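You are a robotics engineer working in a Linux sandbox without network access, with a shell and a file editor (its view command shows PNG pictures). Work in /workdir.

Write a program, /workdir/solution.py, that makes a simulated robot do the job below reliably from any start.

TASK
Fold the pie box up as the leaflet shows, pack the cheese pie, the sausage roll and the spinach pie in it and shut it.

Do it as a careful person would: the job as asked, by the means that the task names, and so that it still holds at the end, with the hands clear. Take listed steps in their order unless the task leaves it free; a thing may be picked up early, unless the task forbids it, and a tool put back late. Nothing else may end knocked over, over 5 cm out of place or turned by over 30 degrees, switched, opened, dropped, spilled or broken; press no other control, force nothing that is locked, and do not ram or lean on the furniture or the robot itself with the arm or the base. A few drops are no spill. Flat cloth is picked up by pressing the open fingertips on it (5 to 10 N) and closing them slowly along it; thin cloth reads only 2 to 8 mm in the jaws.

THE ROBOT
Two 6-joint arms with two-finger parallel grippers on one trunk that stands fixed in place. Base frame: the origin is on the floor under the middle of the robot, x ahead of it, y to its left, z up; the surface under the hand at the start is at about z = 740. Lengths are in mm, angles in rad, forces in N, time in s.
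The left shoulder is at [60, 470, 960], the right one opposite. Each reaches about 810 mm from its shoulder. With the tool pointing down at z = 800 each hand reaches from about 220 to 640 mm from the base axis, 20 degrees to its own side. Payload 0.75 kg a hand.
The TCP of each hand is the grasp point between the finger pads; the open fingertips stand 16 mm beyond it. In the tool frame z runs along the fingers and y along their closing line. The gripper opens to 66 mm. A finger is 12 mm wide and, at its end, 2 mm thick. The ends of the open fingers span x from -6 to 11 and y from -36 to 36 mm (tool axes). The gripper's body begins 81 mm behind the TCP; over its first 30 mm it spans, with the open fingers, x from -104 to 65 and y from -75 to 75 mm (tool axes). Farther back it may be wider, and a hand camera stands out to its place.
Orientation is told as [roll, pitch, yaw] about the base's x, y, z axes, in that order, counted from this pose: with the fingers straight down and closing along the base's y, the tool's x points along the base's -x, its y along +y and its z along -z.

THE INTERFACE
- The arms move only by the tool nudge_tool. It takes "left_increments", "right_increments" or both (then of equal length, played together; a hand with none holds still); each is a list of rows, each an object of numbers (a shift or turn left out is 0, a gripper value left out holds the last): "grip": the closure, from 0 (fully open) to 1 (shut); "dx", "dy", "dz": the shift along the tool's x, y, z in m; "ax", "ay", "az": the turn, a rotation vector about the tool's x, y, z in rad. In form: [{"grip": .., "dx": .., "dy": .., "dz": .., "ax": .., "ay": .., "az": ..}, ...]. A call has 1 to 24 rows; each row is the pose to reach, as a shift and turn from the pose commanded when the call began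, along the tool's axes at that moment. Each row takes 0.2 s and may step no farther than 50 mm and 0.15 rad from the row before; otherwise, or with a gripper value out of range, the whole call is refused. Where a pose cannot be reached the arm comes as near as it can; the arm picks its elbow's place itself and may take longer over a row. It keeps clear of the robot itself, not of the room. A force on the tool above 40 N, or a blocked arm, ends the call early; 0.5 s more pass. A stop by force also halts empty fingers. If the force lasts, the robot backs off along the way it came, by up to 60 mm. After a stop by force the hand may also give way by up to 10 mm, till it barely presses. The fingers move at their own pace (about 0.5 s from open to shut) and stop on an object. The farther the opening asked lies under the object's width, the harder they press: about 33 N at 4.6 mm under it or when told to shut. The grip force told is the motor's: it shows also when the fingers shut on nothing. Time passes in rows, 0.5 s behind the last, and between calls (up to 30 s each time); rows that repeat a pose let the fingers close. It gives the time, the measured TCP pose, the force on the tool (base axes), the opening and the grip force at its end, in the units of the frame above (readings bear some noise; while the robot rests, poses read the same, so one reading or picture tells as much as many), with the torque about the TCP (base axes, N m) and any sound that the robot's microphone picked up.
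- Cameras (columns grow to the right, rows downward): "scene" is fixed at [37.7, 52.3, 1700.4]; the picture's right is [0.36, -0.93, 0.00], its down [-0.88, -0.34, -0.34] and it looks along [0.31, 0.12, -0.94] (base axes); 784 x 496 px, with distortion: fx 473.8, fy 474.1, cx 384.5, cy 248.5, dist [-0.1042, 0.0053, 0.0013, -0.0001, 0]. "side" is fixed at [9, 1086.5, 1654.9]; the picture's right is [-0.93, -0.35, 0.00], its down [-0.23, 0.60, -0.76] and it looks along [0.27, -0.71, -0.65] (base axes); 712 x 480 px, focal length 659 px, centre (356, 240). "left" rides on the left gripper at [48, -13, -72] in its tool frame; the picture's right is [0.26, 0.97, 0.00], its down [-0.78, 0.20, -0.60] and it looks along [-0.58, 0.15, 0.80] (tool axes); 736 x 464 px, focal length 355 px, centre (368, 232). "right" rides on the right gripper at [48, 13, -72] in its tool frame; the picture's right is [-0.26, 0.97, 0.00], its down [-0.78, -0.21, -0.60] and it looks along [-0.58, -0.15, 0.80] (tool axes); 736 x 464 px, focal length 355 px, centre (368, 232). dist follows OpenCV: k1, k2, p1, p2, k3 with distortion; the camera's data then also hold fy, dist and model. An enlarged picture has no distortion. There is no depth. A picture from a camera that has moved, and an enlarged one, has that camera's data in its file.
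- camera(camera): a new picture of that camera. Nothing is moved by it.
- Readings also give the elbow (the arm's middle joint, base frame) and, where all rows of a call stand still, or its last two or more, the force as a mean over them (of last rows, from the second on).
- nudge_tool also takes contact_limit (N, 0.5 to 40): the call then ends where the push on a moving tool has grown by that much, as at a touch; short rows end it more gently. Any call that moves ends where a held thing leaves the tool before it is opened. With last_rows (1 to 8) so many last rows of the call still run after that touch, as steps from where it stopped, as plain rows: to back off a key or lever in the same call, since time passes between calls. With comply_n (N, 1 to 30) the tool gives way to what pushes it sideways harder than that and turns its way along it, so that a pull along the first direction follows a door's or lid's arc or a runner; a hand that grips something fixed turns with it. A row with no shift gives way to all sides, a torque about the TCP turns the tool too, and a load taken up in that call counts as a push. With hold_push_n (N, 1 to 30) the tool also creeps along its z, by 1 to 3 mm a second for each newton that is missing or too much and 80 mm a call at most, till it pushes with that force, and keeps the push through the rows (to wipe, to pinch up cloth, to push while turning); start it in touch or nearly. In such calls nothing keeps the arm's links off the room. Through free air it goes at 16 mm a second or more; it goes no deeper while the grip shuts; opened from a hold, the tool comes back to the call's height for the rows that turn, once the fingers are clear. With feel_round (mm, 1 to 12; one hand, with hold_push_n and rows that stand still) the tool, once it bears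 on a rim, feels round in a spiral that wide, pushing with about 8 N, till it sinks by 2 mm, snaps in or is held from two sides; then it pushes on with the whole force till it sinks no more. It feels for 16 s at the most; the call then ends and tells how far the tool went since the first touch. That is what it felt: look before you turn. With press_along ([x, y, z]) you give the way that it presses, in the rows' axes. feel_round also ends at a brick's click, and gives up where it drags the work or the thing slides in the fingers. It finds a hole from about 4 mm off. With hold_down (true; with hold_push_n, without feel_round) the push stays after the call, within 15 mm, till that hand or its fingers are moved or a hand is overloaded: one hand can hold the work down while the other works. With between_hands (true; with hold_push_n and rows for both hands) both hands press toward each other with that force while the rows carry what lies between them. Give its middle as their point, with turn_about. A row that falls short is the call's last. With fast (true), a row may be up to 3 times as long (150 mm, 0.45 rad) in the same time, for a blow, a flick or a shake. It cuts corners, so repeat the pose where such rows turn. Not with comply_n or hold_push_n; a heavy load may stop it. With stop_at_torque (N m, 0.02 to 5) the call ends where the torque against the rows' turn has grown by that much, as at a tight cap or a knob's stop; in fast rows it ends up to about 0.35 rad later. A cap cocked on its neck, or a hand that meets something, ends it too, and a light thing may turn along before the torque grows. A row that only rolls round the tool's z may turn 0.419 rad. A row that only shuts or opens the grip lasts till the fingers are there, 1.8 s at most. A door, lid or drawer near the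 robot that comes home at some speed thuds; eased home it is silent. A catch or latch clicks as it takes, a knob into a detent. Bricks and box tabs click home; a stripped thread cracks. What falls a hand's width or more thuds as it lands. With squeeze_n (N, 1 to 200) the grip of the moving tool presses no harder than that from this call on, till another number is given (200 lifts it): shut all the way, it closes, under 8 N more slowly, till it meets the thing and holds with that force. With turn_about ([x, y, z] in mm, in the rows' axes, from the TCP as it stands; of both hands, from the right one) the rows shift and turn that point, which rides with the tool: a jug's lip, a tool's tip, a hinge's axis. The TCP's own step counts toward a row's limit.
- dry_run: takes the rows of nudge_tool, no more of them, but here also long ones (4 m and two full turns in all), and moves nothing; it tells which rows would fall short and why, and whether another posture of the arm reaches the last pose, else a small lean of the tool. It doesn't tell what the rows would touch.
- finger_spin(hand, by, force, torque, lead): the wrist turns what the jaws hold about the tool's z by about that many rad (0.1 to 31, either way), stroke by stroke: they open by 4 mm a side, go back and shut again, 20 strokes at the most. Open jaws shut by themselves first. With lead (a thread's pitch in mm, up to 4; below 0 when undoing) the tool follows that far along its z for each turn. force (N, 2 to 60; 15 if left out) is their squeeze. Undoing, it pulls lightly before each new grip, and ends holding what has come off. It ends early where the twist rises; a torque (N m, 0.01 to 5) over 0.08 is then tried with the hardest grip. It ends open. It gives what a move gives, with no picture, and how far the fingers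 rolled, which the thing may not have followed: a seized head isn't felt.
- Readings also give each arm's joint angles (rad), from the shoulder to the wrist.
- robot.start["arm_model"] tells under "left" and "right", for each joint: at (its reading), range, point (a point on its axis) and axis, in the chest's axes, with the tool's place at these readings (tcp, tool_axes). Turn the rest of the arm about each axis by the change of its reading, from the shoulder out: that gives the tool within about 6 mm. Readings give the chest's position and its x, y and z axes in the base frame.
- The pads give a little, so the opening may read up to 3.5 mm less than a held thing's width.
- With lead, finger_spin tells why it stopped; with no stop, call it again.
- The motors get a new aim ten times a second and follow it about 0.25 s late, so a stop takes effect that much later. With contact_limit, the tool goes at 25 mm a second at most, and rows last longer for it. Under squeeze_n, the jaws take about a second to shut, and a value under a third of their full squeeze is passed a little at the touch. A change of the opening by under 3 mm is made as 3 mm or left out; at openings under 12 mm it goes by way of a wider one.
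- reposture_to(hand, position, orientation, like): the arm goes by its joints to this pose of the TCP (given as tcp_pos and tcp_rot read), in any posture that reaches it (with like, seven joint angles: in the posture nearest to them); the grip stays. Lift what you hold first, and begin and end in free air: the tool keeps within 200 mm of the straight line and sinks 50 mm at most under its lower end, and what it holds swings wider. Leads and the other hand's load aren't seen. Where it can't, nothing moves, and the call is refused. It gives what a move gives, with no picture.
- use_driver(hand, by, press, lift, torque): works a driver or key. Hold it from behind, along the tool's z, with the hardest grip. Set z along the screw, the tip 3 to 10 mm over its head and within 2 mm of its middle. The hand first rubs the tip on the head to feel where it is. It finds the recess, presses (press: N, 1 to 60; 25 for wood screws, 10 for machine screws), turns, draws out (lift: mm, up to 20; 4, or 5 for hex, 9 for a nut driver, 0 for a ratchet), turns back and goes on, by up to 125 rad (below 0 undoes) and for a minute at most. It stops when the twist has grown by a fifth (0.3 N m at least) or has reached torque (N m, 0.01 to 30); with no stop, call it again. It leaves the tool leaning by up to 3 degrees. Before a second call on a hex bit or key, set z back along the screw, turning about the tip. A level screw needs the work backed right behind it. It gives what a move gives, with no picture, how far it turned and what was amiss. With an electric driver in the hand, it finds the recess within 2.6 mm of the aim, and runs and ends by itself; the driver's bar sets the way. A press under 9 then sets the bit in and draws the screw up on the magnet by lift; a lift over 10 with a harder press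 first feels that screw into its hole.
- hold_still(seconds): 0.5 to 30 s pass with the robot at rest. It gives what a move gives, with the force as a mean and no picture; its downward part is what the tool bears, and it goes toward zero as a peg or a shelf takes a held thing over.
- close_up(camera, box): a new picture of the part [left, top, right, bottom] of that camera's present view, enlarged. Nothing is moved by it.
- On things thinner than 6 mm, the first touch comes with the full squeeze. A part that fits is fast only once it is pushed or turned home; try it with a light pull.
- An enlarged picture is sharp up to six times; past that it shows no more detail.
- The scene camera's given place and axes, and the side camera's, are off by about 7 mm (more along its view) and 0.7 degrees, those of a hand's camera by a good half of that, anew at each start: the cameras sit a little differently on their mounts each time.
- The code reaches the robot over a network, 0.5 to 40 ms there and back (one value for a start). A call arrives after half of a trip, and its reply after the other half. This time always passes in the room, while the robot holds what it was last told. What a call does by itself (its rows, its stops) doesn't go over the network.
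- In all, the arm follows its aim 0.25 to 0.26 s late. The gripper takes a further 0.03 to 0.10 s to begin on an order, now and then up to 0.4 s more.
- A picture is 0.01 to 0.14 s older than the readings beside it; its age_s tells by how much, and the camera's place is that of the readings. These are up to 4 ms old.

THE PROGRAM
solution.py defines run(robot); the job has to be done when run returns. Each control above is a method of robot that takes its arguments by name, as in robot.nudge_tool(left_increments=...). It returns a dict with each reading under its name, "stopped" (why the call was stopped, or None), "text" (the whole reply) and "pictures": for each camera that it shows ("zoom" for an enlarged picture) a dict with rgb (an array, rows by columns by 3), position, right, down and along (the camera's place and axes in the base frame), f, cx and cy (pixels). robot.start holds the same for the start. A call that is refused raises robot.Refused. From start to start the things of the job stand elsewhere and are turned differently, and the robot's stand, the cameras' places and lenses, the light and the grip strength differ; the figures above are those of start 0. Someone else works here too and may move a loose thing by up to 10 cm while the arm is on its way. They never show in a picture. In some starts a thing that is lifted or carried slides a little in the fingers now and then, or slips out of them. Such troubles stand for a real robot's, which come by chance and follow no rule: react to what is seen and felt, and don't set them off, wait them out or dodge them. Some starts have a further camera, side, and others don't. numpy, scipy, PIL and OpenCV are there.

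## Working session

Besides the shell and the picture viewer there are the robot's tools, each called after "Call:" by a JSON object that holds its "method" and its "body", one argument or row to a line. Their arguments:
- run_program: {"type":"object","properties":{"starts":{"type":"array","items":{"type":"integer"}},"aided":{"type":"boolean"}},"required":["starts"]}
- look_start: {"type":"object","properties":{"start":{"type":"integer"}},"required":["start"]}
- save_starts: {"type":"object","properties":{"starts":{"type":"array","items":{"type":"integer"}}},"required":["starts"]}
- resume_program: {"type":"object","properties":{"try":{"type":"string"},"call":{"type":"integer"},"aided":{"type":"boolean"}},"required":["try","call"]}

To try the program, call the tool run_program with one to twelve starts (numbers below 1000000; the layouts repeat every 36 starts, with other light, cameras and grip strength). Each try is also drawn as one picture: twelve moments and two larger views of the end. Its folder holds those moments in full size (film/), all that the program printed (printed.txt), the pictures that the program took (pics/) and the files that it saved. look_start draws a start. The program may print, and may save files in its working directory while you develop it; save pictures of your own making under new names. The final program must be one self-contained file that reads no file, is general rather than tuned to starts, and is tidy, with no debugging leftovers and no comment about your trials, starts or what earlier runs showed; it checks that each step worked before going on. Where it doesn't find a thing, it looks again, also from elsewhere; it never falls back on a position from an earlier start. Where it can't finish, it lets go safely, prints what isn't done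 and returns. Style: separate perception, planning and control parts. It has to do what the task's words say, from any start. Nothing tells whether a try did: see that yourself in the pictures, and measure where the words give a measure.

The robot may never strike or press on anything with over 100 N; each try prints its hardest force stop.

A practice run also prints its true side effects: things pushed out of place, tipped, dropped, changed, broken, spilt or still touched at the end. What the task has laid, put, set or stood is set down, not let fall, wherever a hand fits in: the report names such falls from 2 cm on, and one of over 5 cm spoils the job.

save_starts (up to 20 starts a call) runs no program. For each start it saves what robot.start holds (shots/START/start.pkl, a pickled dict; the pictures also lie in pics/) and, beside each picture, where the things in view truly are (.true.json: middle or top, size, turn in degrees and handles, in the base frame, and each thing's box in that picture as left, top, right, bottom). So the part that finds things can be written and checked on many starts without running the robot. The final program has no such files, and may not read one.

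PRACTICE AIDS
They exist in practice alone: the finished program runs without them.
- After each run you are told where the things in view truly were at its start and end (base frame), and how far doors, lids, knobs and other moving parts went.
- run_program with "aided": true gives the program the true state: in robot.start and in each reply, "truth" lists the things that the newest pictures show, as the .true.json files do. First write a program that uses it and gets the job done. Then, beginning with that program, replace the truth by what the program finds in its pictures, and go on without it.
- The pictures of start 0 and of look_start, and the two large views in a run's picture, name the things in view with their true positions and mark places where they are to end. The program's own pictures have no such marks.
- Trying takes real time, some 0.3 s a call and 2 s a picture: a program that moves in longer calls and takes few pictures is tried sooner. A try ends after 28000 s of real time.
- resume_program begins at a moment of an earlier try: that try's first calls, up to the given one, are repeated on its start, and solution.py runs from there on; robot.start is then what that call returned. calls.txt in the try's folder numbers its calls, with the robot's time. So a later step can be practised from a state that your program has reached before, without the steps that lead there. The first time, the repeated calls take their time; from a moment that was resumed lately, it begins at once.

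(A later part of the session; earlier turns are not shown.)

```bash
cd /workdir; ls runs | tail -15
```

```text
078_start51
078_start53
079_start42
080_start42
080_start45
080_start52
080_start54
080_start55
080_start72
080_start74
080_start75
080_start80
080_start81
080_start85
080_start86
```

Call:
{"method": "run_program", "body": {
  "starts": [20,21,22,23,24,25,26,27,28,29,30,31],
  "aided": false
}}

```text
start 20: the program ran to its end; ended at 921 s after 526 calls; force stops 0; side effects: none; picture: runs/081_start20/film.png
truly, at the start (base frame, mm): pie box middle [380.0, 226.0, 741.0], turned -64.0 degrees; cheese pie middle [300.0, -294.0, 754.0], turned -21.0 degrees; pie box inside top [384.0, 228.0, 742.0], turned -64.0 degrees; sausage roll middle [332.0, -213.0, 755.0], turned -21.0 degrees; spinach pie middle [364.0, -131.0, 754.0], turned -21.0 degrees; pastry tray middle [332.0, -213.0, 744.0], turned -21.0 degrees; pie box front wall middle [300.0, 186.0, 741.0], turned to 0.0 degrees (shut 90.0, open 0.0); pie box right front ear middle [352.0, 84.0, 741.0], turned to -0.0 degrees (shut 90.0, open 0.0); pie box right outer wall middle [435.0, 116.0, 741.0], turned to -0.0 degrees (shut 90.0, open 0.0); pie box right wall top middle [450.0, 85.0, 741.0], turned to 0.0 degrees (shut 90.0, open 0.0); pie box left front ear middle [250.0, 289.0, 741.0], turned to -0.0 degrees (shut 90.0, open 0.0); pie box right inner wall middle [465.0, 55.0, 741.0], turned to 0.0 degrees (shut 90.0, open 0.0); pie box back wall middle [462.0, 266.0, 741.0], turned to -0.0 degrees (shut 90.0, open 0.0); pie box left outer wall middle [326.0, 336.0, 741.0], turned to -0.0 degrees (shut 90.0, open 0.0); pie box right back ear middle [511.0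, 163.0, 741.0], turned to 0.0 degrees (shut 90.0, open 0.0); pie box left wall top middle [310.0, 367.0, 741.0], turned to 0.0 degrees (shut 90.0, open 0.0)
truly, at the end (base frame, mm): pie box middle [379.0, 152.0, 741.0], turned -86.0 degrees; cheese pie middle [360.0, 191.0, 752.0], turned -177.0 degrees; pie box inside top [383.0, 153.0, 742.0], turned -86.0 degrees; sausage roll middle [416.0, 131.0, 753.0], turned -88.0 degrees; spinach pie middle [359.0, 114.0, 752.0], turned 119.0 degrees; dehumidifier fan middle [530.0, -640.0, 910.0], turned to -0.0 degrees (shut 0.0, open 360.0); pie box left wall top middle [372.0, 241.0, 805.0], turned to 88.5 degrees (shut 90.0, open 0.0); pie box left outer wall middle [372.0, 243.0, 773.0], turned to 89.6 degrees (shut 90.0, open 0.0); pie box left front ear middle [339.0, 238.0, 772.0], turned to 89.5 degrees (shut 90.0, open 0.0); pie box left lid wing middle [372.0, 233.0, 779.0], turned to 92.9 degrees (shut 90.0, open 0.0); pie box left inner wall middle [372.0, 238.0, 774.0], turned to 90.8 degrees (shut 90.0, open 0.0); pie box left back ear middle [404.0, 243.0, 771.0], turned to 89.5 degrees (shut 90.0, open 0.0); pastry tray middle [332.0, -213.0, 744.0], turned -21.0 degrees; pie box lid middle [379.0, 152.0, 803.0], turned to 91.4 degrees (shut 90.0, open 0.0); pie box front wall middle [320.0, 148.0, 773.0], turned to 89.4 degrees (shut 90.0, open 0.0); pie box tuck flap middle [322.0, 148.0, 772.0], turned to 88.2 degrees (shut 90.0, open 0.0)
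truly, parts that move: pie box front wall turns from 90 (shut) to 0 (open) degrees: 0 at the start, 0 to 144.2 on the way, 89.4 at the end; pie box right front ear turns from 90 (shut) to 0 (open) degrees: -0 at the start, -7 to 149.5 on the way, 89.5 at the end; pie box right outer wall turns from 90 (shut) to 0 (open) degrees: -0 at the start, -1 to 90.4 on the way, 89.6 at the end; pie box right wall top turns from 90 (shut) to 0 (open) degrees: 0 at the start, -0.3 to 102.6 on the way, 90.9 at the end; pie box left front ear turns from 90 (shut) to 0 (open) degrees: -0 at the start, -27.1 to 153.1 on the way, 89.5 at the end; pie box right inner wall turns from 90 (shut) to 0 (open) degrees: 0 at the start, 0 to 104.7 on the way, 88.4 at the end; pie box back wall turns from 90 (shut) to 0 (open) degrees: -0 at the start, -0 to 147.4 on the way, 90.7 at the end; pie box left outer wall turns from 90 (shut) to 0 (open) degrees: -0 at the start, -0.7 to 90.4 on the way, 89.6 at the end
The box is folded, packed and shut.

start 21: the program ran to its end; ended at 1132 s after 664 calls; force stops 0; side effects: none; picture: runs/081_start21/film.png
truly, at the start (base frame, mm): pie box middle [425.0, 272.0, 741.0], turned -82.0 degrees; cheese pie middle [377.0, -40.0, 754.0], turned -102.0 degrees; pie box inside top [429.0, 273.0, 742.0], turned -82.0 degrees; sausage roll middle [463.0, -58.0, 755.0], turned -102.0 degrees; spinach pie middle [549.0, -76.0, 754.0], turned -102.0 degrees; pie box front wall middle [336.0, 260.0, 741.0], turned to 0.0 degrees (shut 90.0, open 0.0); pie box left front ear middle [321.0, 373.0, 741.0], turned to -0.0 degrees (shut 90.0, open 0.0); pie box right front ear middle [353.0, 147.0, 741.0], turned to -0.0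 degrees (shut 90.0, open 0.0); pie box left outer wall middle [408.0, 394.0, 741.0], turned to -0.0 degrees (shut 90.0, open 0.0); pie box right outer wall middle [442.0, 151.0, 741.0], turned to -0.0 degrees (shut 90.0, open 0.0); pastry tray middle [463.0, -58.0, 744.0], turned -102.0 degrees; pie box left wall top middle [403.0, 428.0, 741.0], turned to 0.0 degrees (shut 90.0, open 0.0); pie box back wall middle [515.0, 285.0, 741.0], turned to -0.0 degrees (shut 90.0, open 0.0); pie box right wall top middle [447.0, 117.0, 741.0], turned to 0.0 degrees (shut 90.0, open 0.0); pie box right inner wall middle [451.0, 83.0, 741.0], turned to 0.0 degrees (shut 90.0, open 0.0); pie box left inner wall middle [398.0, 462.0, 741.0], turned to 0.0 degrees (shut 90.0, open 0.0)
truly, at the end (base frame, mm): pie box middle [378.0, 153.0, 741.0], turned -86.0 degrees; cheese pie middle [361.0, 189.0, 752.0], turned 3.0 degrees; pie box inside top [382.0, 153.0, 742.0], turned -86.0 degrees; sausage roll middle [415.0, 125.0, 753.0], turned 92.0 degrees; spinach pie middle [368.0, 116.0, 752.0], turned -74.0 degrees; dehumidifier fan middle [580.0, -540.0, 910.0], turned to -0.0 degrees (shut 0.0, open 360.0); pie box left wall top middle [372.0, 242.0, 805.0], turned to 88.4 degrees (shut 90.0, open 0.0); pie box left outer wall middle [372.0, 244.0, 773.0], turned to 89.6 degrees (shut 90.0, open 0.0); pie box left front ear middle [339.0, 239.0, 772.0], turned to 89.5 degrees (shut 90.0, open 0.0); pie box left lid wing middle [372.0, 234.0, 779.0], turned to 92.3 degrees (shut 90.0, open 0.0); pie box left inner wall middle [372.0, 239.0, 774.0], turned to 90.9 degrees (shut 90.0, open 0.0); pie box left back ear middle [404.0, 244.0, 771.0], turned to 89.5 degrees (shut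 90.0, open 0.0); pie box lid middle [378.0, 153.0, 803.0], turned to 91.4 degrees (shut 90.0, open 0.0); pie box front wall middle [319.0, 149.0, 773.0], turned to 89.4 degrees (shut 90.0, open 0.0); pie box tuck flap middle [321.0, 149.0, 772.0], turned to 88.2 degrees (shut 90.0, open 0.0); pie box back wall middle [436.0, 157.0, 773.0], turned to 90.7 degrees (shut 90.0, open 0.0)
truly, parts that move: pie box front wall turns from 90 (shut) to 0 (open) degrees: 0 at the start, -0.1 to 142.3 on the way, 89.4 at the end; pie box left front ear turns from 90 (shut) to 0 (open) degrees: -0 at the start, -27.1 to 153.5 on the way, 89.5 at the end; pie box right front ear turns from 90 (shut) to 0 (open) degrees: -0 at the start, -5.3 to 146.6 on the way, 89.5 at the end; pie box left outer wall turns from 90 (shut) to 0 (open) degrees: -0 at the start, -0.5 to 90.4 on the way, 89.6 at the end; pie box right outer wall turns from 90 (shut) to 0 (open) degrees: -0 at the start, -0.1 to 90.4 on the way, 89.6 at the end; pie box left wall top turns from 90 (shut) to 0 (open) degrees: 0 at the start, -0.4 to 103.1 on the way, 88.4 at the end; pie box back wall turns from 90 (shut) to 0 (open) degrees: -0 at the start, -0 to 147 on the way, 90.7 at the end; pie box right wall top turns from 90 (shut) to 0 (open) degrees: 0 at the start, -0.2 to 92.3 on the way, 86.7 at the end
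Could not raise the back wall: the blank does not slide to its place
The box is folded, packed and shut.

start 22: the program ran to its end; ended at 879 s after 514 calls; force stops 0; side effects: none; picture: runs/081_start22/film.png
truly, at the start (base frame, mm): pie box middle [352.0, 182.0, 741.0], turned -101.0 degrees; cheese pie middle [443.0, -127.0, 754.0], turned -174.0 degrees; pie box inside top [356.0, 181.0, 742.0], turned -101.0 degrees; sausage roll middle [452.0, -215.0, 755.0], turned -174.0 degrees; spinach pie middle [462.0, -302.0, 754.0], turned -174.0 degrees; pie box front wall middle [264.0, 198.0, 741.0], turned to 0.0 degrees (shut 90.0, open 0.0); pie box right outer wall middle [330.0, 61.0, 741.0], turned to -0.0 degrees (shut 90.0, open 0.0); pie box right front ear middle [244.0, 85.0, 741.0], turned to -0.0 degrees (shut 90.0, open 0.0); pie box right wall top middle [324.0, 27.0, 741.0], turned to 0.0 degrees (shut 90.0, open 0.0); pie box back wall middle [442.0, 165.0, 741.0], turned to -0.0 degrees (shut 90.0, open 0.0); pastry tray middle [452.0, -215.0, 744.0], turned -174.0 degrees; pie box right back ear middle [419.0, 53.0, 741.0], turned to 0.0 degrees (shut 90.0, open 0.0); pie box right inner wall middle [318.0, -6.0, 741.0], turned to 0.0 degrees (shut 90.0, open 0.0); pie box left outer wall middle [375.0, 303.0, 741.0], turned to -0.0 degrees (shut 90.0, open 0.0); pie box left front ear middle [286.0, 310.0, 741.0], turned to -0.0 degrees (shut 90.0, open 0.0); pie box left back ear middle [461.0, 278.0, 741.0], turned to 0.0 degrees (shut 90.0, open 0.0)
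truly, at the end (base frame, mm): pie box middle [368.0, 149.0, 741.0], turned -86.0 degrees; cheese pie middle [352.0, 187.0, 752.0], turned 4.0 degrees; pie box inside top [372.0, 149.0, 742.0], turned -86.0 degrees; sausage roll middle [408.0, 122.0, 753.0], turned 94.0 degrees; spinach pie middle [354.0, 112.0, 752.0], turned -22.0 degrees; dehumidifier fan middle [530.0, -640.0, 910.0], turned to -0.0 degrees (shut 0.0, open 360.0); pie box left wall top middle [361.0, 238.0, 805.0], turned to 88.1 degrees (shut 90.0, open 0.0); pie box left outer wall middle [361.0, 240.0, 773.0], turned to 89.6 degrees (shut 90.0, open 0.0); pie box left lid wing middle [362.0, 230.0, 779.0], turned to 93.0 degrees (shut 90.0, open 0.0); pie box left front ear middle [329.0, 235.0, 772.0], turned to 89.5 degrees (shut 90.0, open 0.0); pie box left inner wall middle [362.0, 235.0, 774.0], turned to 91.2 degrees (shut 90.0, open 0.0); pie box left back ear middle [393.0, 240.0, 771.0], turned to 89.5 degrees (shut 90.0, open 0.0); pie box lid middle [368.0, 149.0, 803.0], turned to 91.5 degrees (shut 90.0, open 0.0); pastry tray middle [452.0, -215.0, 744.0], turned -174.0 degrees; dehumidifier switch middle [401.0, -820.0, 915.0], turned to -0.0 degrees (shut 0.0, open 56.0); pie box front wall middle [309.0, 145.0, 773.0], turned to 89.4 degrees (shut 90.0, open 0.0)
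truly, parts that move: pie box front wall turns from 90 (shut) to 0 (open) degrees: 0 at the start, 0 to 144.3 on the way, 89.4 at the end; pie box right outer wall turns from 90 (shut) to 0 (open) degrees: -0 at the start, -4 to 90.4 on the way, 89.6 at the end; pie box right front ear turns from 90 (shut) to 0 (open) degrees: -0 at the start, -7.2 to 153.3 on the way, 89.5 at the end; pie box right wall top turns from 90 (shut) to 0 (open) degrees: 0 at the start, -0.2 to 103.2 on the way, 89.8 at the end; pie box back wall turns from 90 (shut) to 0 (open) degrees: -0 at the start, -0 to 147.9 on the way, 90.6 at the end; pie box right back ear turns from 90 (shut) to 0 (open) degrees: 0 at the start, -20.7 to 154 on the way, 89.5 at the end; pie box right inner wall turns from 90 (shut) to 0 (open) degrees: 0 at the start, -0.2 to 101.7 on the way, 89.5 at the end; pie box left outer wall turns from 90 (shut) to 0 (open) degrees: -0 at the start, -0.5 to 90.4 on the way, 89.6 at the end
The box is folded, packed and shut.

start 23: the program ran to its end; ended at 932 s after 549 calls; force stops 0; side effects: none; picture: runs/081_start23/film.png
truly, at the start (base frame, mm): pie box middle [407.0, 276.0, 741.0], turned -76.0 degrees; cheese pie middle [496.0, -252.0, 754.0], turned 5.0 degrees; pie box inside top [410.0, 277.0, 742.0], turned -76.0 degrees; sausage roll middle [489.0, -164.0, 755.0], turned 5.0 degrees; spinach pie middle [482.0, -76.0, 754.0], turned 5.0 degrees; pie box front wall middle [319.0, 255.0, 741.0], turned to 0.0 degrees (shut 90.0, open 0.0); pie box back wall middle [495.0, 297.0, 741.0], turned to -0.0 degrees (shut 90.0, open 0.0); pie box left outer wall middle [378.0, 396.0, 741.0], turned to -0.0 degrees (shut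 90.0, open 0.0); pie box right outer wall middle [436.0, 157.0, 741.0], turned to -0.0 degrees (shut 90.0, open 0.0); pie box left front ear middle [293.0, 366.0, 741.0], turned to -0.0 degrees (shut 90.0, open 0.0); pie box right front ear middle [347.0, 144.0, 741.0], turned to -0.0 degrees (shut 90.0, open 0.0); pie box left back ear middle [466.0, 408.0, 741.0], turned to 0.0 degrees (shut 90.0, open 0.0); pie box left wall top middle [370.0, 429.0, 741.0], turned to 0.0 degrees (shut 90.0, open 0.0); pie box right back ear middle [520.0, 186.0, 741.0], turned to 0.0 degrees (shut 90.0, open 0.0); pie box right wall top middle [444.0, 123.0, 741.0], turned to 0.0 degrees (shut 90.0, open 0.0); pie box left inner wall middle [362.0, 462.0, 741.0], turned to 0.0 degrees (shut 90.0, open 0.0)
truly, at the end (base frame, mm): pie box middle [368.0, 155.0, 741.0], turned -84.0 degrees; cheese pie middle [355.0, 191.0, 752.0], turned -176.0 degrees; pie box inside top [372.0, 155.0, 742.0], turned -84.0 degrees; sausage roll middle [410.0, 133.0, 753.0], turned -84.0 degrees; spinach pie middle [359.0, 116.0, 752.0], turned -156.0 degrees; pie box left wall top middle [359.0, 243.0, 805.0], turned to 87.8 degrees (shut 90.0, open 0.0); dehumidifier fan middle [580.0, -590.0, 910.0], turned to -0.0 degrees (shut 0.0, open 360.0); pie box left outer wall middle [359.0, 246.0, 773.0], turned to 89.6 degrees (shut 90.0, open 0.0); pie box left lid wing middle [360.0, 236.0, 779.0], turned to 92.2 degrees (shut 90.0, open 0.0); pie box left inner wall middle [359.0, 240.0, 774.0], turned to 91.6 degrees (shut 90.0, open 0.0); pie box left front ear middle [326.0, 240.0, 772.0], turned to 89.5 degrees (shut 90.0, open 0.0); pie box left back ear middle [391.0, 246.0, 771.0],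 turned to 89.5 degrees (shut 90.0, open 0.0); pie box lid middle [368.0, 155.0, 803.0], turned to 91.4 degrees (shut 90.0, open 0.0); pie box front wall middle [310.0, 149.0, 773.0], turned to 89.4 degrees (shut 90.0, open 0.0); pie box tuck flap middle [312.0, 149.0, 772.0], turned to 88.2 degrees (shut 90.0, open 0.0); pie box back wall middle [426.0, 161.0, 773.0], turned to 90.6 degrees (shut 90.0, open 0.0)
truly, parts that move: pie box front wall turns from 90 (shut) to 0 (open) degrees: 0 at the start, 0 to 143.7 on the way, 89.4 at the end; pie box back wall turns from 90 (shut) to 0 (open) degrees: -0 at the start, -0 to 148 on the way, 90.6 at the end; pie box left outer wall turns from 90 (shut) to 0 (open) degrees: -0 at the start, -0 to 90.4 on the way, 89.6 at the end; pie box right outer wall turns from 90 (shut) to 0 (open) degrees: -0 at the start, -3.6 to 90.4 on the way, 89.6 at the end; pie box left front ear turns from 90 (shut) to 0 (open) degrees: -0 at the start, -27.4 to 152 on the way, 89.5 at the end; pie box right front ear turns from 90 (shut) to 0 (open) degrees: -0 at the start, -6.4 to 151.7 on the way, 89.5 at the end; pie box left back ear turns from 90 (shut) to 0 (open) degrees: 0 at the start, -25.5 to 156.5 on the way, 89.5 at the end; pie box left wall top turns from 90 (shut) to 0 (open) degrees: 0 at the start, -0.3 to 102.7 on the way, 87.8 at the end
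The box is folded, packed and shut.

start 24: the program ran to its end; ended at 659 s after 378 calls; force stops 0; side effects: none; picture: runs/081_start24/film.png
truly, at the start (base frame, mm): pie box middle [361.0, 330.0, 741.0], turned -67.0 degrees; cheese pie middle [538.0, 36.0, 754.0], turned 149.0 degrees; pie box inside top [364.0, 331.0, 742.0], turned -67.0 degrees; sausage roll middle [492.0, -39.0, 755.0], turned 149.0 degrees; spinach pie middle [446.0, -114.0, 754.0], turned 149.0 degrees; dehumidifier fan middle [530.0, -490.0, 910.0], turned to -0.0 degrees (shut 0.0, open 360.0); pie box front wall middle [278.0, 294.0, 741.0], turned to 0.0 degrees (shut 90.0, open 0.0); pie box left outer wall middle [312.0, 443.0, 741.0], turned to -0.0 degrees (shut 90.0, open 0.0); pie box left front ear middle [234.0, 400.0, 741.0], turned to -0.0 degrees (shut 90.0, open 0.0); pie box back wall middle [444.0, 366.0, 741.0], turned to -0.0 degrees (shut 90.0, open 0.0); pie box left wall top middle [298.0, 474.0, 741.0], turned to 0.0 degrees (shut 90.0, open 0.0); pie box right front ear middle [324.0, 189.0, 741.0], turned to -0.0 degrees (shut 90.0, open 0.0); pie box left back ear middle [397.0, 470.0, 741.0], turned to 0.0 degrees (shut 90.0, open 0.0); pie box right outer wall middle [409.0, 217.0, 741.0], turned to -0.0 degrees (shut 90.0, open 0.0); pie box left inner wall middle [285.0, 505.0, 741.0], turned to 0.0 degrees (shut 90.0, open 0.0); pie box right wall top middle [423.0, 185.0, 741.0], turned to 0.0 degrees (shut 90.0, open 0.0)
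truly, at the end (base frame, mm): pie box middle [332.0, 86.0, 741.0], turned -2.0 degrees; cheese pie middle [538.0, 36.0, 754.0], turned 149.0 degrees; pie box inside top [332.0, 90.0, 742.0], turned -2.0 degrees; sausage roll middle [492.0, -39.0, 755.0], turned 149.0 degrees; spinach pie middle [446.0, -114.0, 754.0], turned 149.0 degrees; dehumidifier fan middle [530.0, -490.0, 910.0], turned to -0.0 degrees (shut 0.0, open 360.0); dehumidifier switch middle [402.0, -670.0, 915.0], turned to -0.0 degrees (shut 0.0, open 56.0); pie box tuck flap middle [334.0, 147.0, 949.0], turned to -0.0 degrees (shut 90.0, open 0.0); pie box lid middle [334.0, 146.0, 862.0], turned to 0.2 degrees (shut 90.0, open 0.0); pie box left lid wing middle [227.0, 149.0, 864.0], turned to 0.2 degrees (shut 90.0, open 0.0); pie box right lid wing middle [440.0, 142.0, 864.0], turned to 0.2 degrees (shut 90.0, open 0.0); pie box back wall middle [334.0, 145.0, 773.0], turned to 89.1 degrees (shut 90.0, open 0.0); pie box left back ear middle [244.0, 121.0, 772.0], turned to 89.5 degrees (shut 90.0, open 0.0); pie box right back ear middle [421.0, 116.0, 772.0], turned to 89.5 degrees (shut 90.0, open 0.0); pie box left wall top middle [243.0, 88.0, 805.0], turned to 88.5 degrees (shut 90.0, open 0.0); pie box right wall top middle [420.0, 83.0, 805.0], turned to 87.4 degrees (shut 90.0, open 0.0)
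truly, parts that move: dehumidifier fan turns from 0 (shut) to 360 (open) degrees: -0 at the start, -0 to -0 on the way, -0 at the end; pie box front wall turns from 90 (shut) to 0 (open) degrees: 0 at the start, 0 to 144 on the way, 89.1 at the end; pie box left outer wall turns from 90 (shut) to 0 (open) degrees: -0 at the start, -0.1 to 90.4 on the way, 89.6 at the end; pie box left front ear turns from 90 (shut) to 0 (open) degrees: -0 at the start, -27 to 151.8 on the way, 89.5 at the end; pie box back wall turns from 90 (shut) to 0 (open) degrees: -0 at the start, -0 to 147.8 on the way, 89.1 at the end; pie box left wall top turns from 90 (shut) to 0 (open) degrees: 0 at the start, -0.3 to 103.5 on the way, 88.5 at the end; pie box right front ear turns from 90 (shut) to 0 (open) degrees: -0 at the start, -6.8 to 152.6 on the way, 89.5 at the end; pie box left back ear turns from 90 (shut) to 0 (open) degrees: 0 at the start, -24.2 to 150.9 on the way, 89.5 at the end
Could not pack the cheese pie: the cheese pie is out of reach
Could not pack the cheese pie: the cheese pie is out of reach
Could not pack the cheese pie: the cheese pie is out of reach
Could not pack the cheese pie: the cheese pie is out of reach
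Not done: pack the cheese pie; pack the sausage roll; pack the spinach pie; fold the lid's left wing; fold the lid's tuck; fold the lid's right wing; shut the lid

start 25: the program ran to its end; ended at 176 s after 86 calls; force stops 0; side effects: none; picture: runs/081_start25/film.png
truly, at the start (base frame, mm): pie box middle [303.0, 21.0, 741.0], turned -97.0 degrees; cheese pie middle [491.0, -265.0, 754.0], turned 107.0 degrees; pie box inside top [307.0, 20.0, 742.0], turned -97.0 degrees; sausage roll middle [407.0, -290.0, 755.0], turned 107.0 degrees; spinach pie middle [323.0, -315.0, 754.0], turned 107.0 degrees; pastry tray middle [407.0, -290.0, 744.0], turned 107.0 degrees; pie box front wall middle [214.0, 32.0, 741.0], turned to 0.0 degrees (shut 90.0, open 0.0); pie box left outer wall middle [318.0, 143.0, 741.0], turned to -0.0 degrees (shut 90.0, open 0.0); pie box back wall middle [393.0, 10.0, 741.0], turned to -0.0 degrees (shut 90.0, open 0.0); pie box left front ear middle [229.0, 145.0, 741.0], turned to -0.0 degrees (shut 90.0, open 0.0); pie box left wall top middle [322.0, 177.0, 741.0], turned to 0.0 degrees (shut 90.0, open 0.0); pie box left back ear middle [405.0, 124.0, 741.0], turned to 0.0 degrees (shut 90.0, open 0.0); pie box right outer wall middle [288.0, -101.0, 741.0], turned to -0.0 degrees (shut 90.0, open 0.0); pie box right front ear middle [201.0, -82.0, 741.0], turned to -0.0 degrees (shut 90.0, open 0.0); pie box left inner wall middle [326.0, 211.0, 741.0], turned to 0.0 degrees (shut 90.0, open 0.0); pie box right back ear middle [378.0, -103.0, 741.0], turned to 0.0 degrees (shut 90.0, open 0.0)
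truly, at the end (base frame, mm): pie box middle [303.0, 21.0, 741.0], turned -97.0 degrees; cheese pie middle [491.0, -265.0, 754.0], turned 107.0 degrees; pie box inside top [307.0, 20.0, 742.0], turned -97.0 degrees; sausage roll middle [407.0, -290.0, 755.0], turned 107.0 degrees; spinach pie middle [323.0, -315.0, 754.0], turned 107.0 degrees; pastry tray middle [407.0, -290.0, 744.0], turned 107.0 degrees; dehumidifier fan middle [480.0, -740.0, 910.0], turned to -0.0 degrees (shut 0.0, open 360.0); pie box left inner wall middle [326.0, 211.0, 741.0], turned to 0.0 degrees (shut 90.0, open 0.0); pie box left wall top middle [322.0, 177.0, 741.0], turned to 0.0 degrees (shut 90.0, open 0.0); pie box right inner wall middle [280.0, -169.0, 741.0], turned to 0.0 degrees (shut 90.0, open 0.0); pie box left outer wall middle [318.0, 143.0, 741.0], turned to -0.0 degrees (shut 90.0, open 0.0); pie box left front ear middle [229.0, 145.0, 741.0], turned to -0.0 degrees (shut 90.0, open 0.0); pie box right wall top middle [284.0, -135.0, 741.0], turned to 0.0 degrees (shut 90.0, open 0.0); pie box left back ear middle [405.0, 124.0, 741.0], turned to 0.0 degrees (shut 90.0, open 0.0)
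truly, parts that move: pie box front wall turns from 90 (shut) to 0 (open) degrees: 0 at the start, 0 to 0 on the way, 0 at the end; pie box left outer wall turns from 90 (shut) to 0 (open) degrees: -0 at the start, -0 to -0 on the way, -0 at the end; pie box back wall turns from 90 (shut) to 0 (open) degrees: -0 at the start, -0 to -0 on the way, -0 at the end; pie box left front ear turns from 90 (shut) to 0 (open) degrees: -0 at the start, -0 to -0 on the way, -0 at the end; pie box left wall top turns from 90 (shut) to 0 (open) degrees: 0 at the start, 0 to 0 on the way, 0 at the end; pie box left back ear turns from 90 (shut) to 0 (open) degrees: 0 at the start, 0 to 0 on the way, 0 at the end; pie box right outer wall turns from 90 (shut) to 0 (open) degrees: -0 at the start, -0 to -0 on the way, -0 at the end; pie box right front ear turns from 90 (shut) to 0 (open) degrees: -0 at the start, -0 to -0 on the way, -0 at the end
Could not raise the back wall: the right hand cannot reach [ 372. -121.  770.]
Could not raise the back wall: the right hand cannot reach [ 372. -121.  770.]
Could not raise the back wall: the right hand cannot reach [ 372. -121.  770.]
Could not raise the back wall: the right hand cannot reach [ 372. -121.  770.]
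Not done: raise the back wall; raise the front wall; fold the right back ear in; fold the right front ear in; raise the right side; set the back wall upright; roll and lock the right side; fold the left back ear in; fold the left front ear in; raise the left side; roll and lock the left side; pack the cheese pie; pack the sausage roll; pack the spinach pie; fold the lid's left wing; fold the lid's tuck; fold the lid's right wing; shut the lid

start 26: the program ran to its end; ended at 892 s after 513 calls; force stops 0; side effects: none; picture: runs/081_start26/film.png
truly, at the start (base frame, mm): pie box middle [338.0, 122.0, 741.0], turned -57.0 degrees; cheese pie middle [304.0, -261.0, 754.0], turned -101.0 degrees; pie box inside top [342.0, 124.0, 742.0], turned -57.0 degrees; sausage roll middle [390.0, -277.0, 755.0], turned -101.0 degrees; spinach pie middle [477.0, -293.0, 754.0], turned -101.0 degrees; pastry tray middle [390.0, -277.0, 744.0], turned -101.0 degrees; pie box front wall middle [263.0, 73.0, 741.0], turned to 0.0 degrees (shut 90.0, open 0.0); pie box right front ear middle [326.0, -22.0, 741.0], turned to -0.0 degrees (shut 90.0, open 0.0); pie box right outer wall middle [405.0, 19.0, 741.0], turned to -0.0 degrees (shut 90.0, open 0.0); pie box left front ear middle [202.0, 170.0, 741.0], turned to -0.0 degrees (shut 90.0, open 0.0); pie box right wall top middle [424.0, -10.0, 741.0], turned to 0.0 degrees (shut 90.0, open 0.0); pie box left outer wall middle [272.0, 226.0, 741.0], turned to -0.0 degrees (shut 90.0, open 0.0); pie box back wall middle [414.0, 171.0, 741.0], turned to -0.0 degrees (shut 90.0, open 0.0); pie box right inner wall middle [442.0, -38.0, 741.0], turned to 0.0 degrees (shut 90.0, open 0.0); pie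 box right back ear middle [475.0, 74.0, 741.0], turned to 0.0 degrees (shut 90.0, open 0.0); pie box left wall top middle [253.0, 254.0, 741.0], turned to 0.0 degrees (shut 90.0, open 0.0)
truly, at the end (base frame, mm): pie box middle [376.0, 150.0, 741.0], turned -85.0 degrees; cheese pie middle [358.0, 187.0, 752.0], turned 2.0 degrees; pie box inside top [380.0, 150.0, 742.0], turned -85.0 degrees; sausage roll middle [418.0, 126.0, 753.0], turned 96.0 degrees; spinach pie middle [370.0, 111.0, 752.0], turned 61.0 degrees; pie box left wall top middle [368.0, 238.0, 805.0], turned to 88.5 degrees (shut 90.0, open 0.0); pie box left outer wall middle [368.0, 241.0, 773.0], turned to 89.6 degrees (shut 90.0, open 0.0); pie box left lid wing middle [369.0, 231.0, 779.0], turned to 92.7 degrees (shut 90.0, open 0.0); pie box left front ear middle [336.0, 235.0, 772.0], turned to 89.5 degrees (shut 90.0, open 0.0); pie box left inner wall middle [368.0, 236.0, 774.0], turned to 90.8 degrees (shut 90.0, open 0.0); pie box left back ear middle [400.0, 241.0, 771.0], turned to 89.5 degrees (shut 90.0, open 0.0); pastry tray middle [390.0, -277.0, 744.0], turned -101.0 degrees; dehumidifier fan middle [480.0, -740.0, 910.0], turned to -0.0 degrees (shut 0.0, open 360.0); pie box lid middle [377.0, 150.0, 803.0], turned to 91.5 degrees (shut 90.0, open 0.0); pie box front wall middle [318.0, 145.0, 773.0], turned to 89.4 degrees (shut 90.0, open 0.0); pie box tuck flap middle [320.0, 145.0, 772.0], turned to 88.1 degrees (shut 90.0, open 0.0)
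truly, parts that move: pie box front wall turns from 90 (shut) to 0 (open) degrees: 0 at the start, 0 to 144 on the way, 89.4 at the end; pie box right front ear turns from 90 (shut) to 0 (open) degrees: -0 at the start, -6.8 to 151 on the way, 89.5 at the end; pie box right outer wall turns from 90 (shut) to 0 (open) degrees: -0 at the start, -1 to 90.4 on the way, 89.6 at the end; pie box left front ear turns from 90 (shut) to 0 (open) degrees: -0 at the start, -27.5 to 154 on the way, 89.5 at the end; pie box right wall top turns from 90 (shut) to 0 (open) degrees: 0 at the start, -0.4 to 103.6 on the way, 89.7 at the end; pie box left outer wall turns from 90 (shut) to 0 (open) degrees: -0 at the start, -0.4 to 90.4 on the way, 89.6 at the end; pie box back wall turns from 90 (shut) to 0 (open) degrees: -0 at the start, -0 to 148.2 on the way, 90.6 at the end; pie box right inner wall turns from 90 (shut) to 0 (open) degrees: 0 at the start, 0 to 102.5 on the way, 89.7 at the end
The box is folded, packed and shut.

start 27: the program ran to its end; ended at 701 s after 420 calls; force stops 0; side effects: none; picture: runs/081_start27/film.png
truly, at the start (base frame, mm): pie box middle [320.0, 163.0, 741.0], turned -88.0 degrees; cheese pie middle [492.0, -158.0, 755.0], turned 82.0 degrees; pie box inside top [324.0, 163.0, 742.0], turned -88.0 degrees; sausage roll middle [405.0, -146.0, 756.0], turned 82.0 degrees; spinach pie middle [318.0, -134.0, 755.0], turned 82.0 degrees; pie box back wall middle [410.0, 166.0, 741.0], turned to -0.1 degrees (shut 90.0, open 0.0); pie box left back ear middle [405.0, 280.0, 741.0], turned to -0.0 degrees (shut 90.0, open 0.0); pie box left outer wall middle [316.0, 286.0, 741.0], turned to 0.0 degrees (shut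 90.0, open 0.0); pie box lid middle [499.0, 168.0, 741.0], turned to 0.0 degrees (shut 90.0, open 0.0); pie box right back ear middle [412.0, 51.0, 741.0], turned to -0.0 degrees (shut 90.0, open 0.0); pie box front wall middle [230.0, 161.0, 741.0], turned to 0.0 degrees (shut 90.0, open 0.0); pie box left wall top middle [315.0, 320.0, 741.0], turned to -0.0 degrees (shut 90.0, open 0.0); pie box right outer wall middle [323.0, 40.0, 741.0], turned to 0.1 degrees (shut 90.0, open 0.0); pie box left lid wing middle [498.0, 275.0, 741.0], turned to 0.0 degrees (shut 90.0, open 0.0); pie box left front ear middle [228.0, 275.0, 741.0], turned to 0.0 degrees (shut 90.0, open 0.0); pie box right lid wing middle [504.0, 62.0, 741.0], turned to -0.0 degrees (shut 90.0, open 0.0)
truly, at the end (base frame, mm): pie box middle [350.0, 70.0, 741.0], turned -3.0 degrees; cheese pie middle [310.0, 65.0, 752.0], turned -93.0 degrees; pie box inside top [350.0, 74.0, 742.0], turned -3.0 degrees; sausage roll middle [381.0, -131.0, 755.0], turned 82.0 degrees; spinach pie middle [317.0, -138.0, 754.0], turned 83.0 degrees; dehumidifier fan middle [480.0, -590.0, 910.0], turned to -0.0 degrees (shut 0.0, open 360.0); pie box tuck flap middle [353.0, 131.0, 949.0], turned to -0.0 degrees (shut 90.0, open 0.0); pie box lid middle [353.0, 130.0, 862.0], turned to 0.1 degrees (shut 90.0, open 0.0); pie box left lid wing middle [246.0, 136.0, 864.0], turned to 0.0 degrees (shut 90.0, open 0.0); pie box right lid wing middle [459.0, 124.0, 864.0], turned to 0.1 degrees (shut 90.0, open 0.0); pie box back wall middle [353.0, 129.0, 773.0], turned to 89.2 degrees (shut 90.0, open 0.0); pastry tray middle [405.0, -153.0, 744.0], turned 84.0 degrees; pie box left back ear middle [263.0, 107.0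, 772.0], turned to 89.5 degrees (shut 90.0, open 0.0); pie box left wall top middle [261.0, 75.0, 805.0], turned to 88.6 degrees (shut 90.0, open 0.0)
truly, parts that move: pie box back wall turns from 90 (shut) to 0 (open) degrees: -0.1 at the start, -0.1 to 148.1 on the way, 89.2 at the end; pie box left back ear turns from 90 (shut) to 0 (open) degrees: -0 at the start, -26.3 to 151.5 on the way, 89.5 at the end; pie box left outer wall turns from 90 (shut) to 0 (open) degrees: 0 at the start, -0.6 to 90.4 on the way, 89.6 at the end; pie box lid turns from 90 (shut) to 0 (open) degrees: 0 at the start, -0.3 to 1.6 on the way, 0.1 at the end; pie box right back ear turns from 90 (shut) to 0 (open) degrees: -0 at the start, -21.2 to 156 on the way, 89.5 at the end; pie box front wall turns from 90 (shut) to 0 (open) degrees: 0 at the start, 0 to 144 on the way, 89.2 at the end; pie box left wall top turns from 90 (shut) to 0 (open) degrees: -0 at the start, -0.3 to 100.9 on the way, 88.6 at the end; pie box right outer wall turns from 90 (shut) to 0 (open) degrees: 0.1 at the start, -3.8 to 90.4 on the way, 89.6 at the end
Could not pack the sausage roll: the right hand's plus finger would meet the spinach pie
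Could not pack the sausage roll: the right hand's plus finger would meet the spinach pie
Could not pack the sausage roll: the right hand's plus finger would meet the spinach pie
Could not pack the sausage roll: the right hand's plus finger would meet the spinach pie
Not done: pack the sausage roll; pack the spinach pie; fold the lid's left wing; fold the lid's tuck; fold the lid's right wing; shut the lid

start 28: the program ran to its end; ended at 933 s after 537 calls; force stops 0; side effects: none; picture: runs/081_start28/film.png
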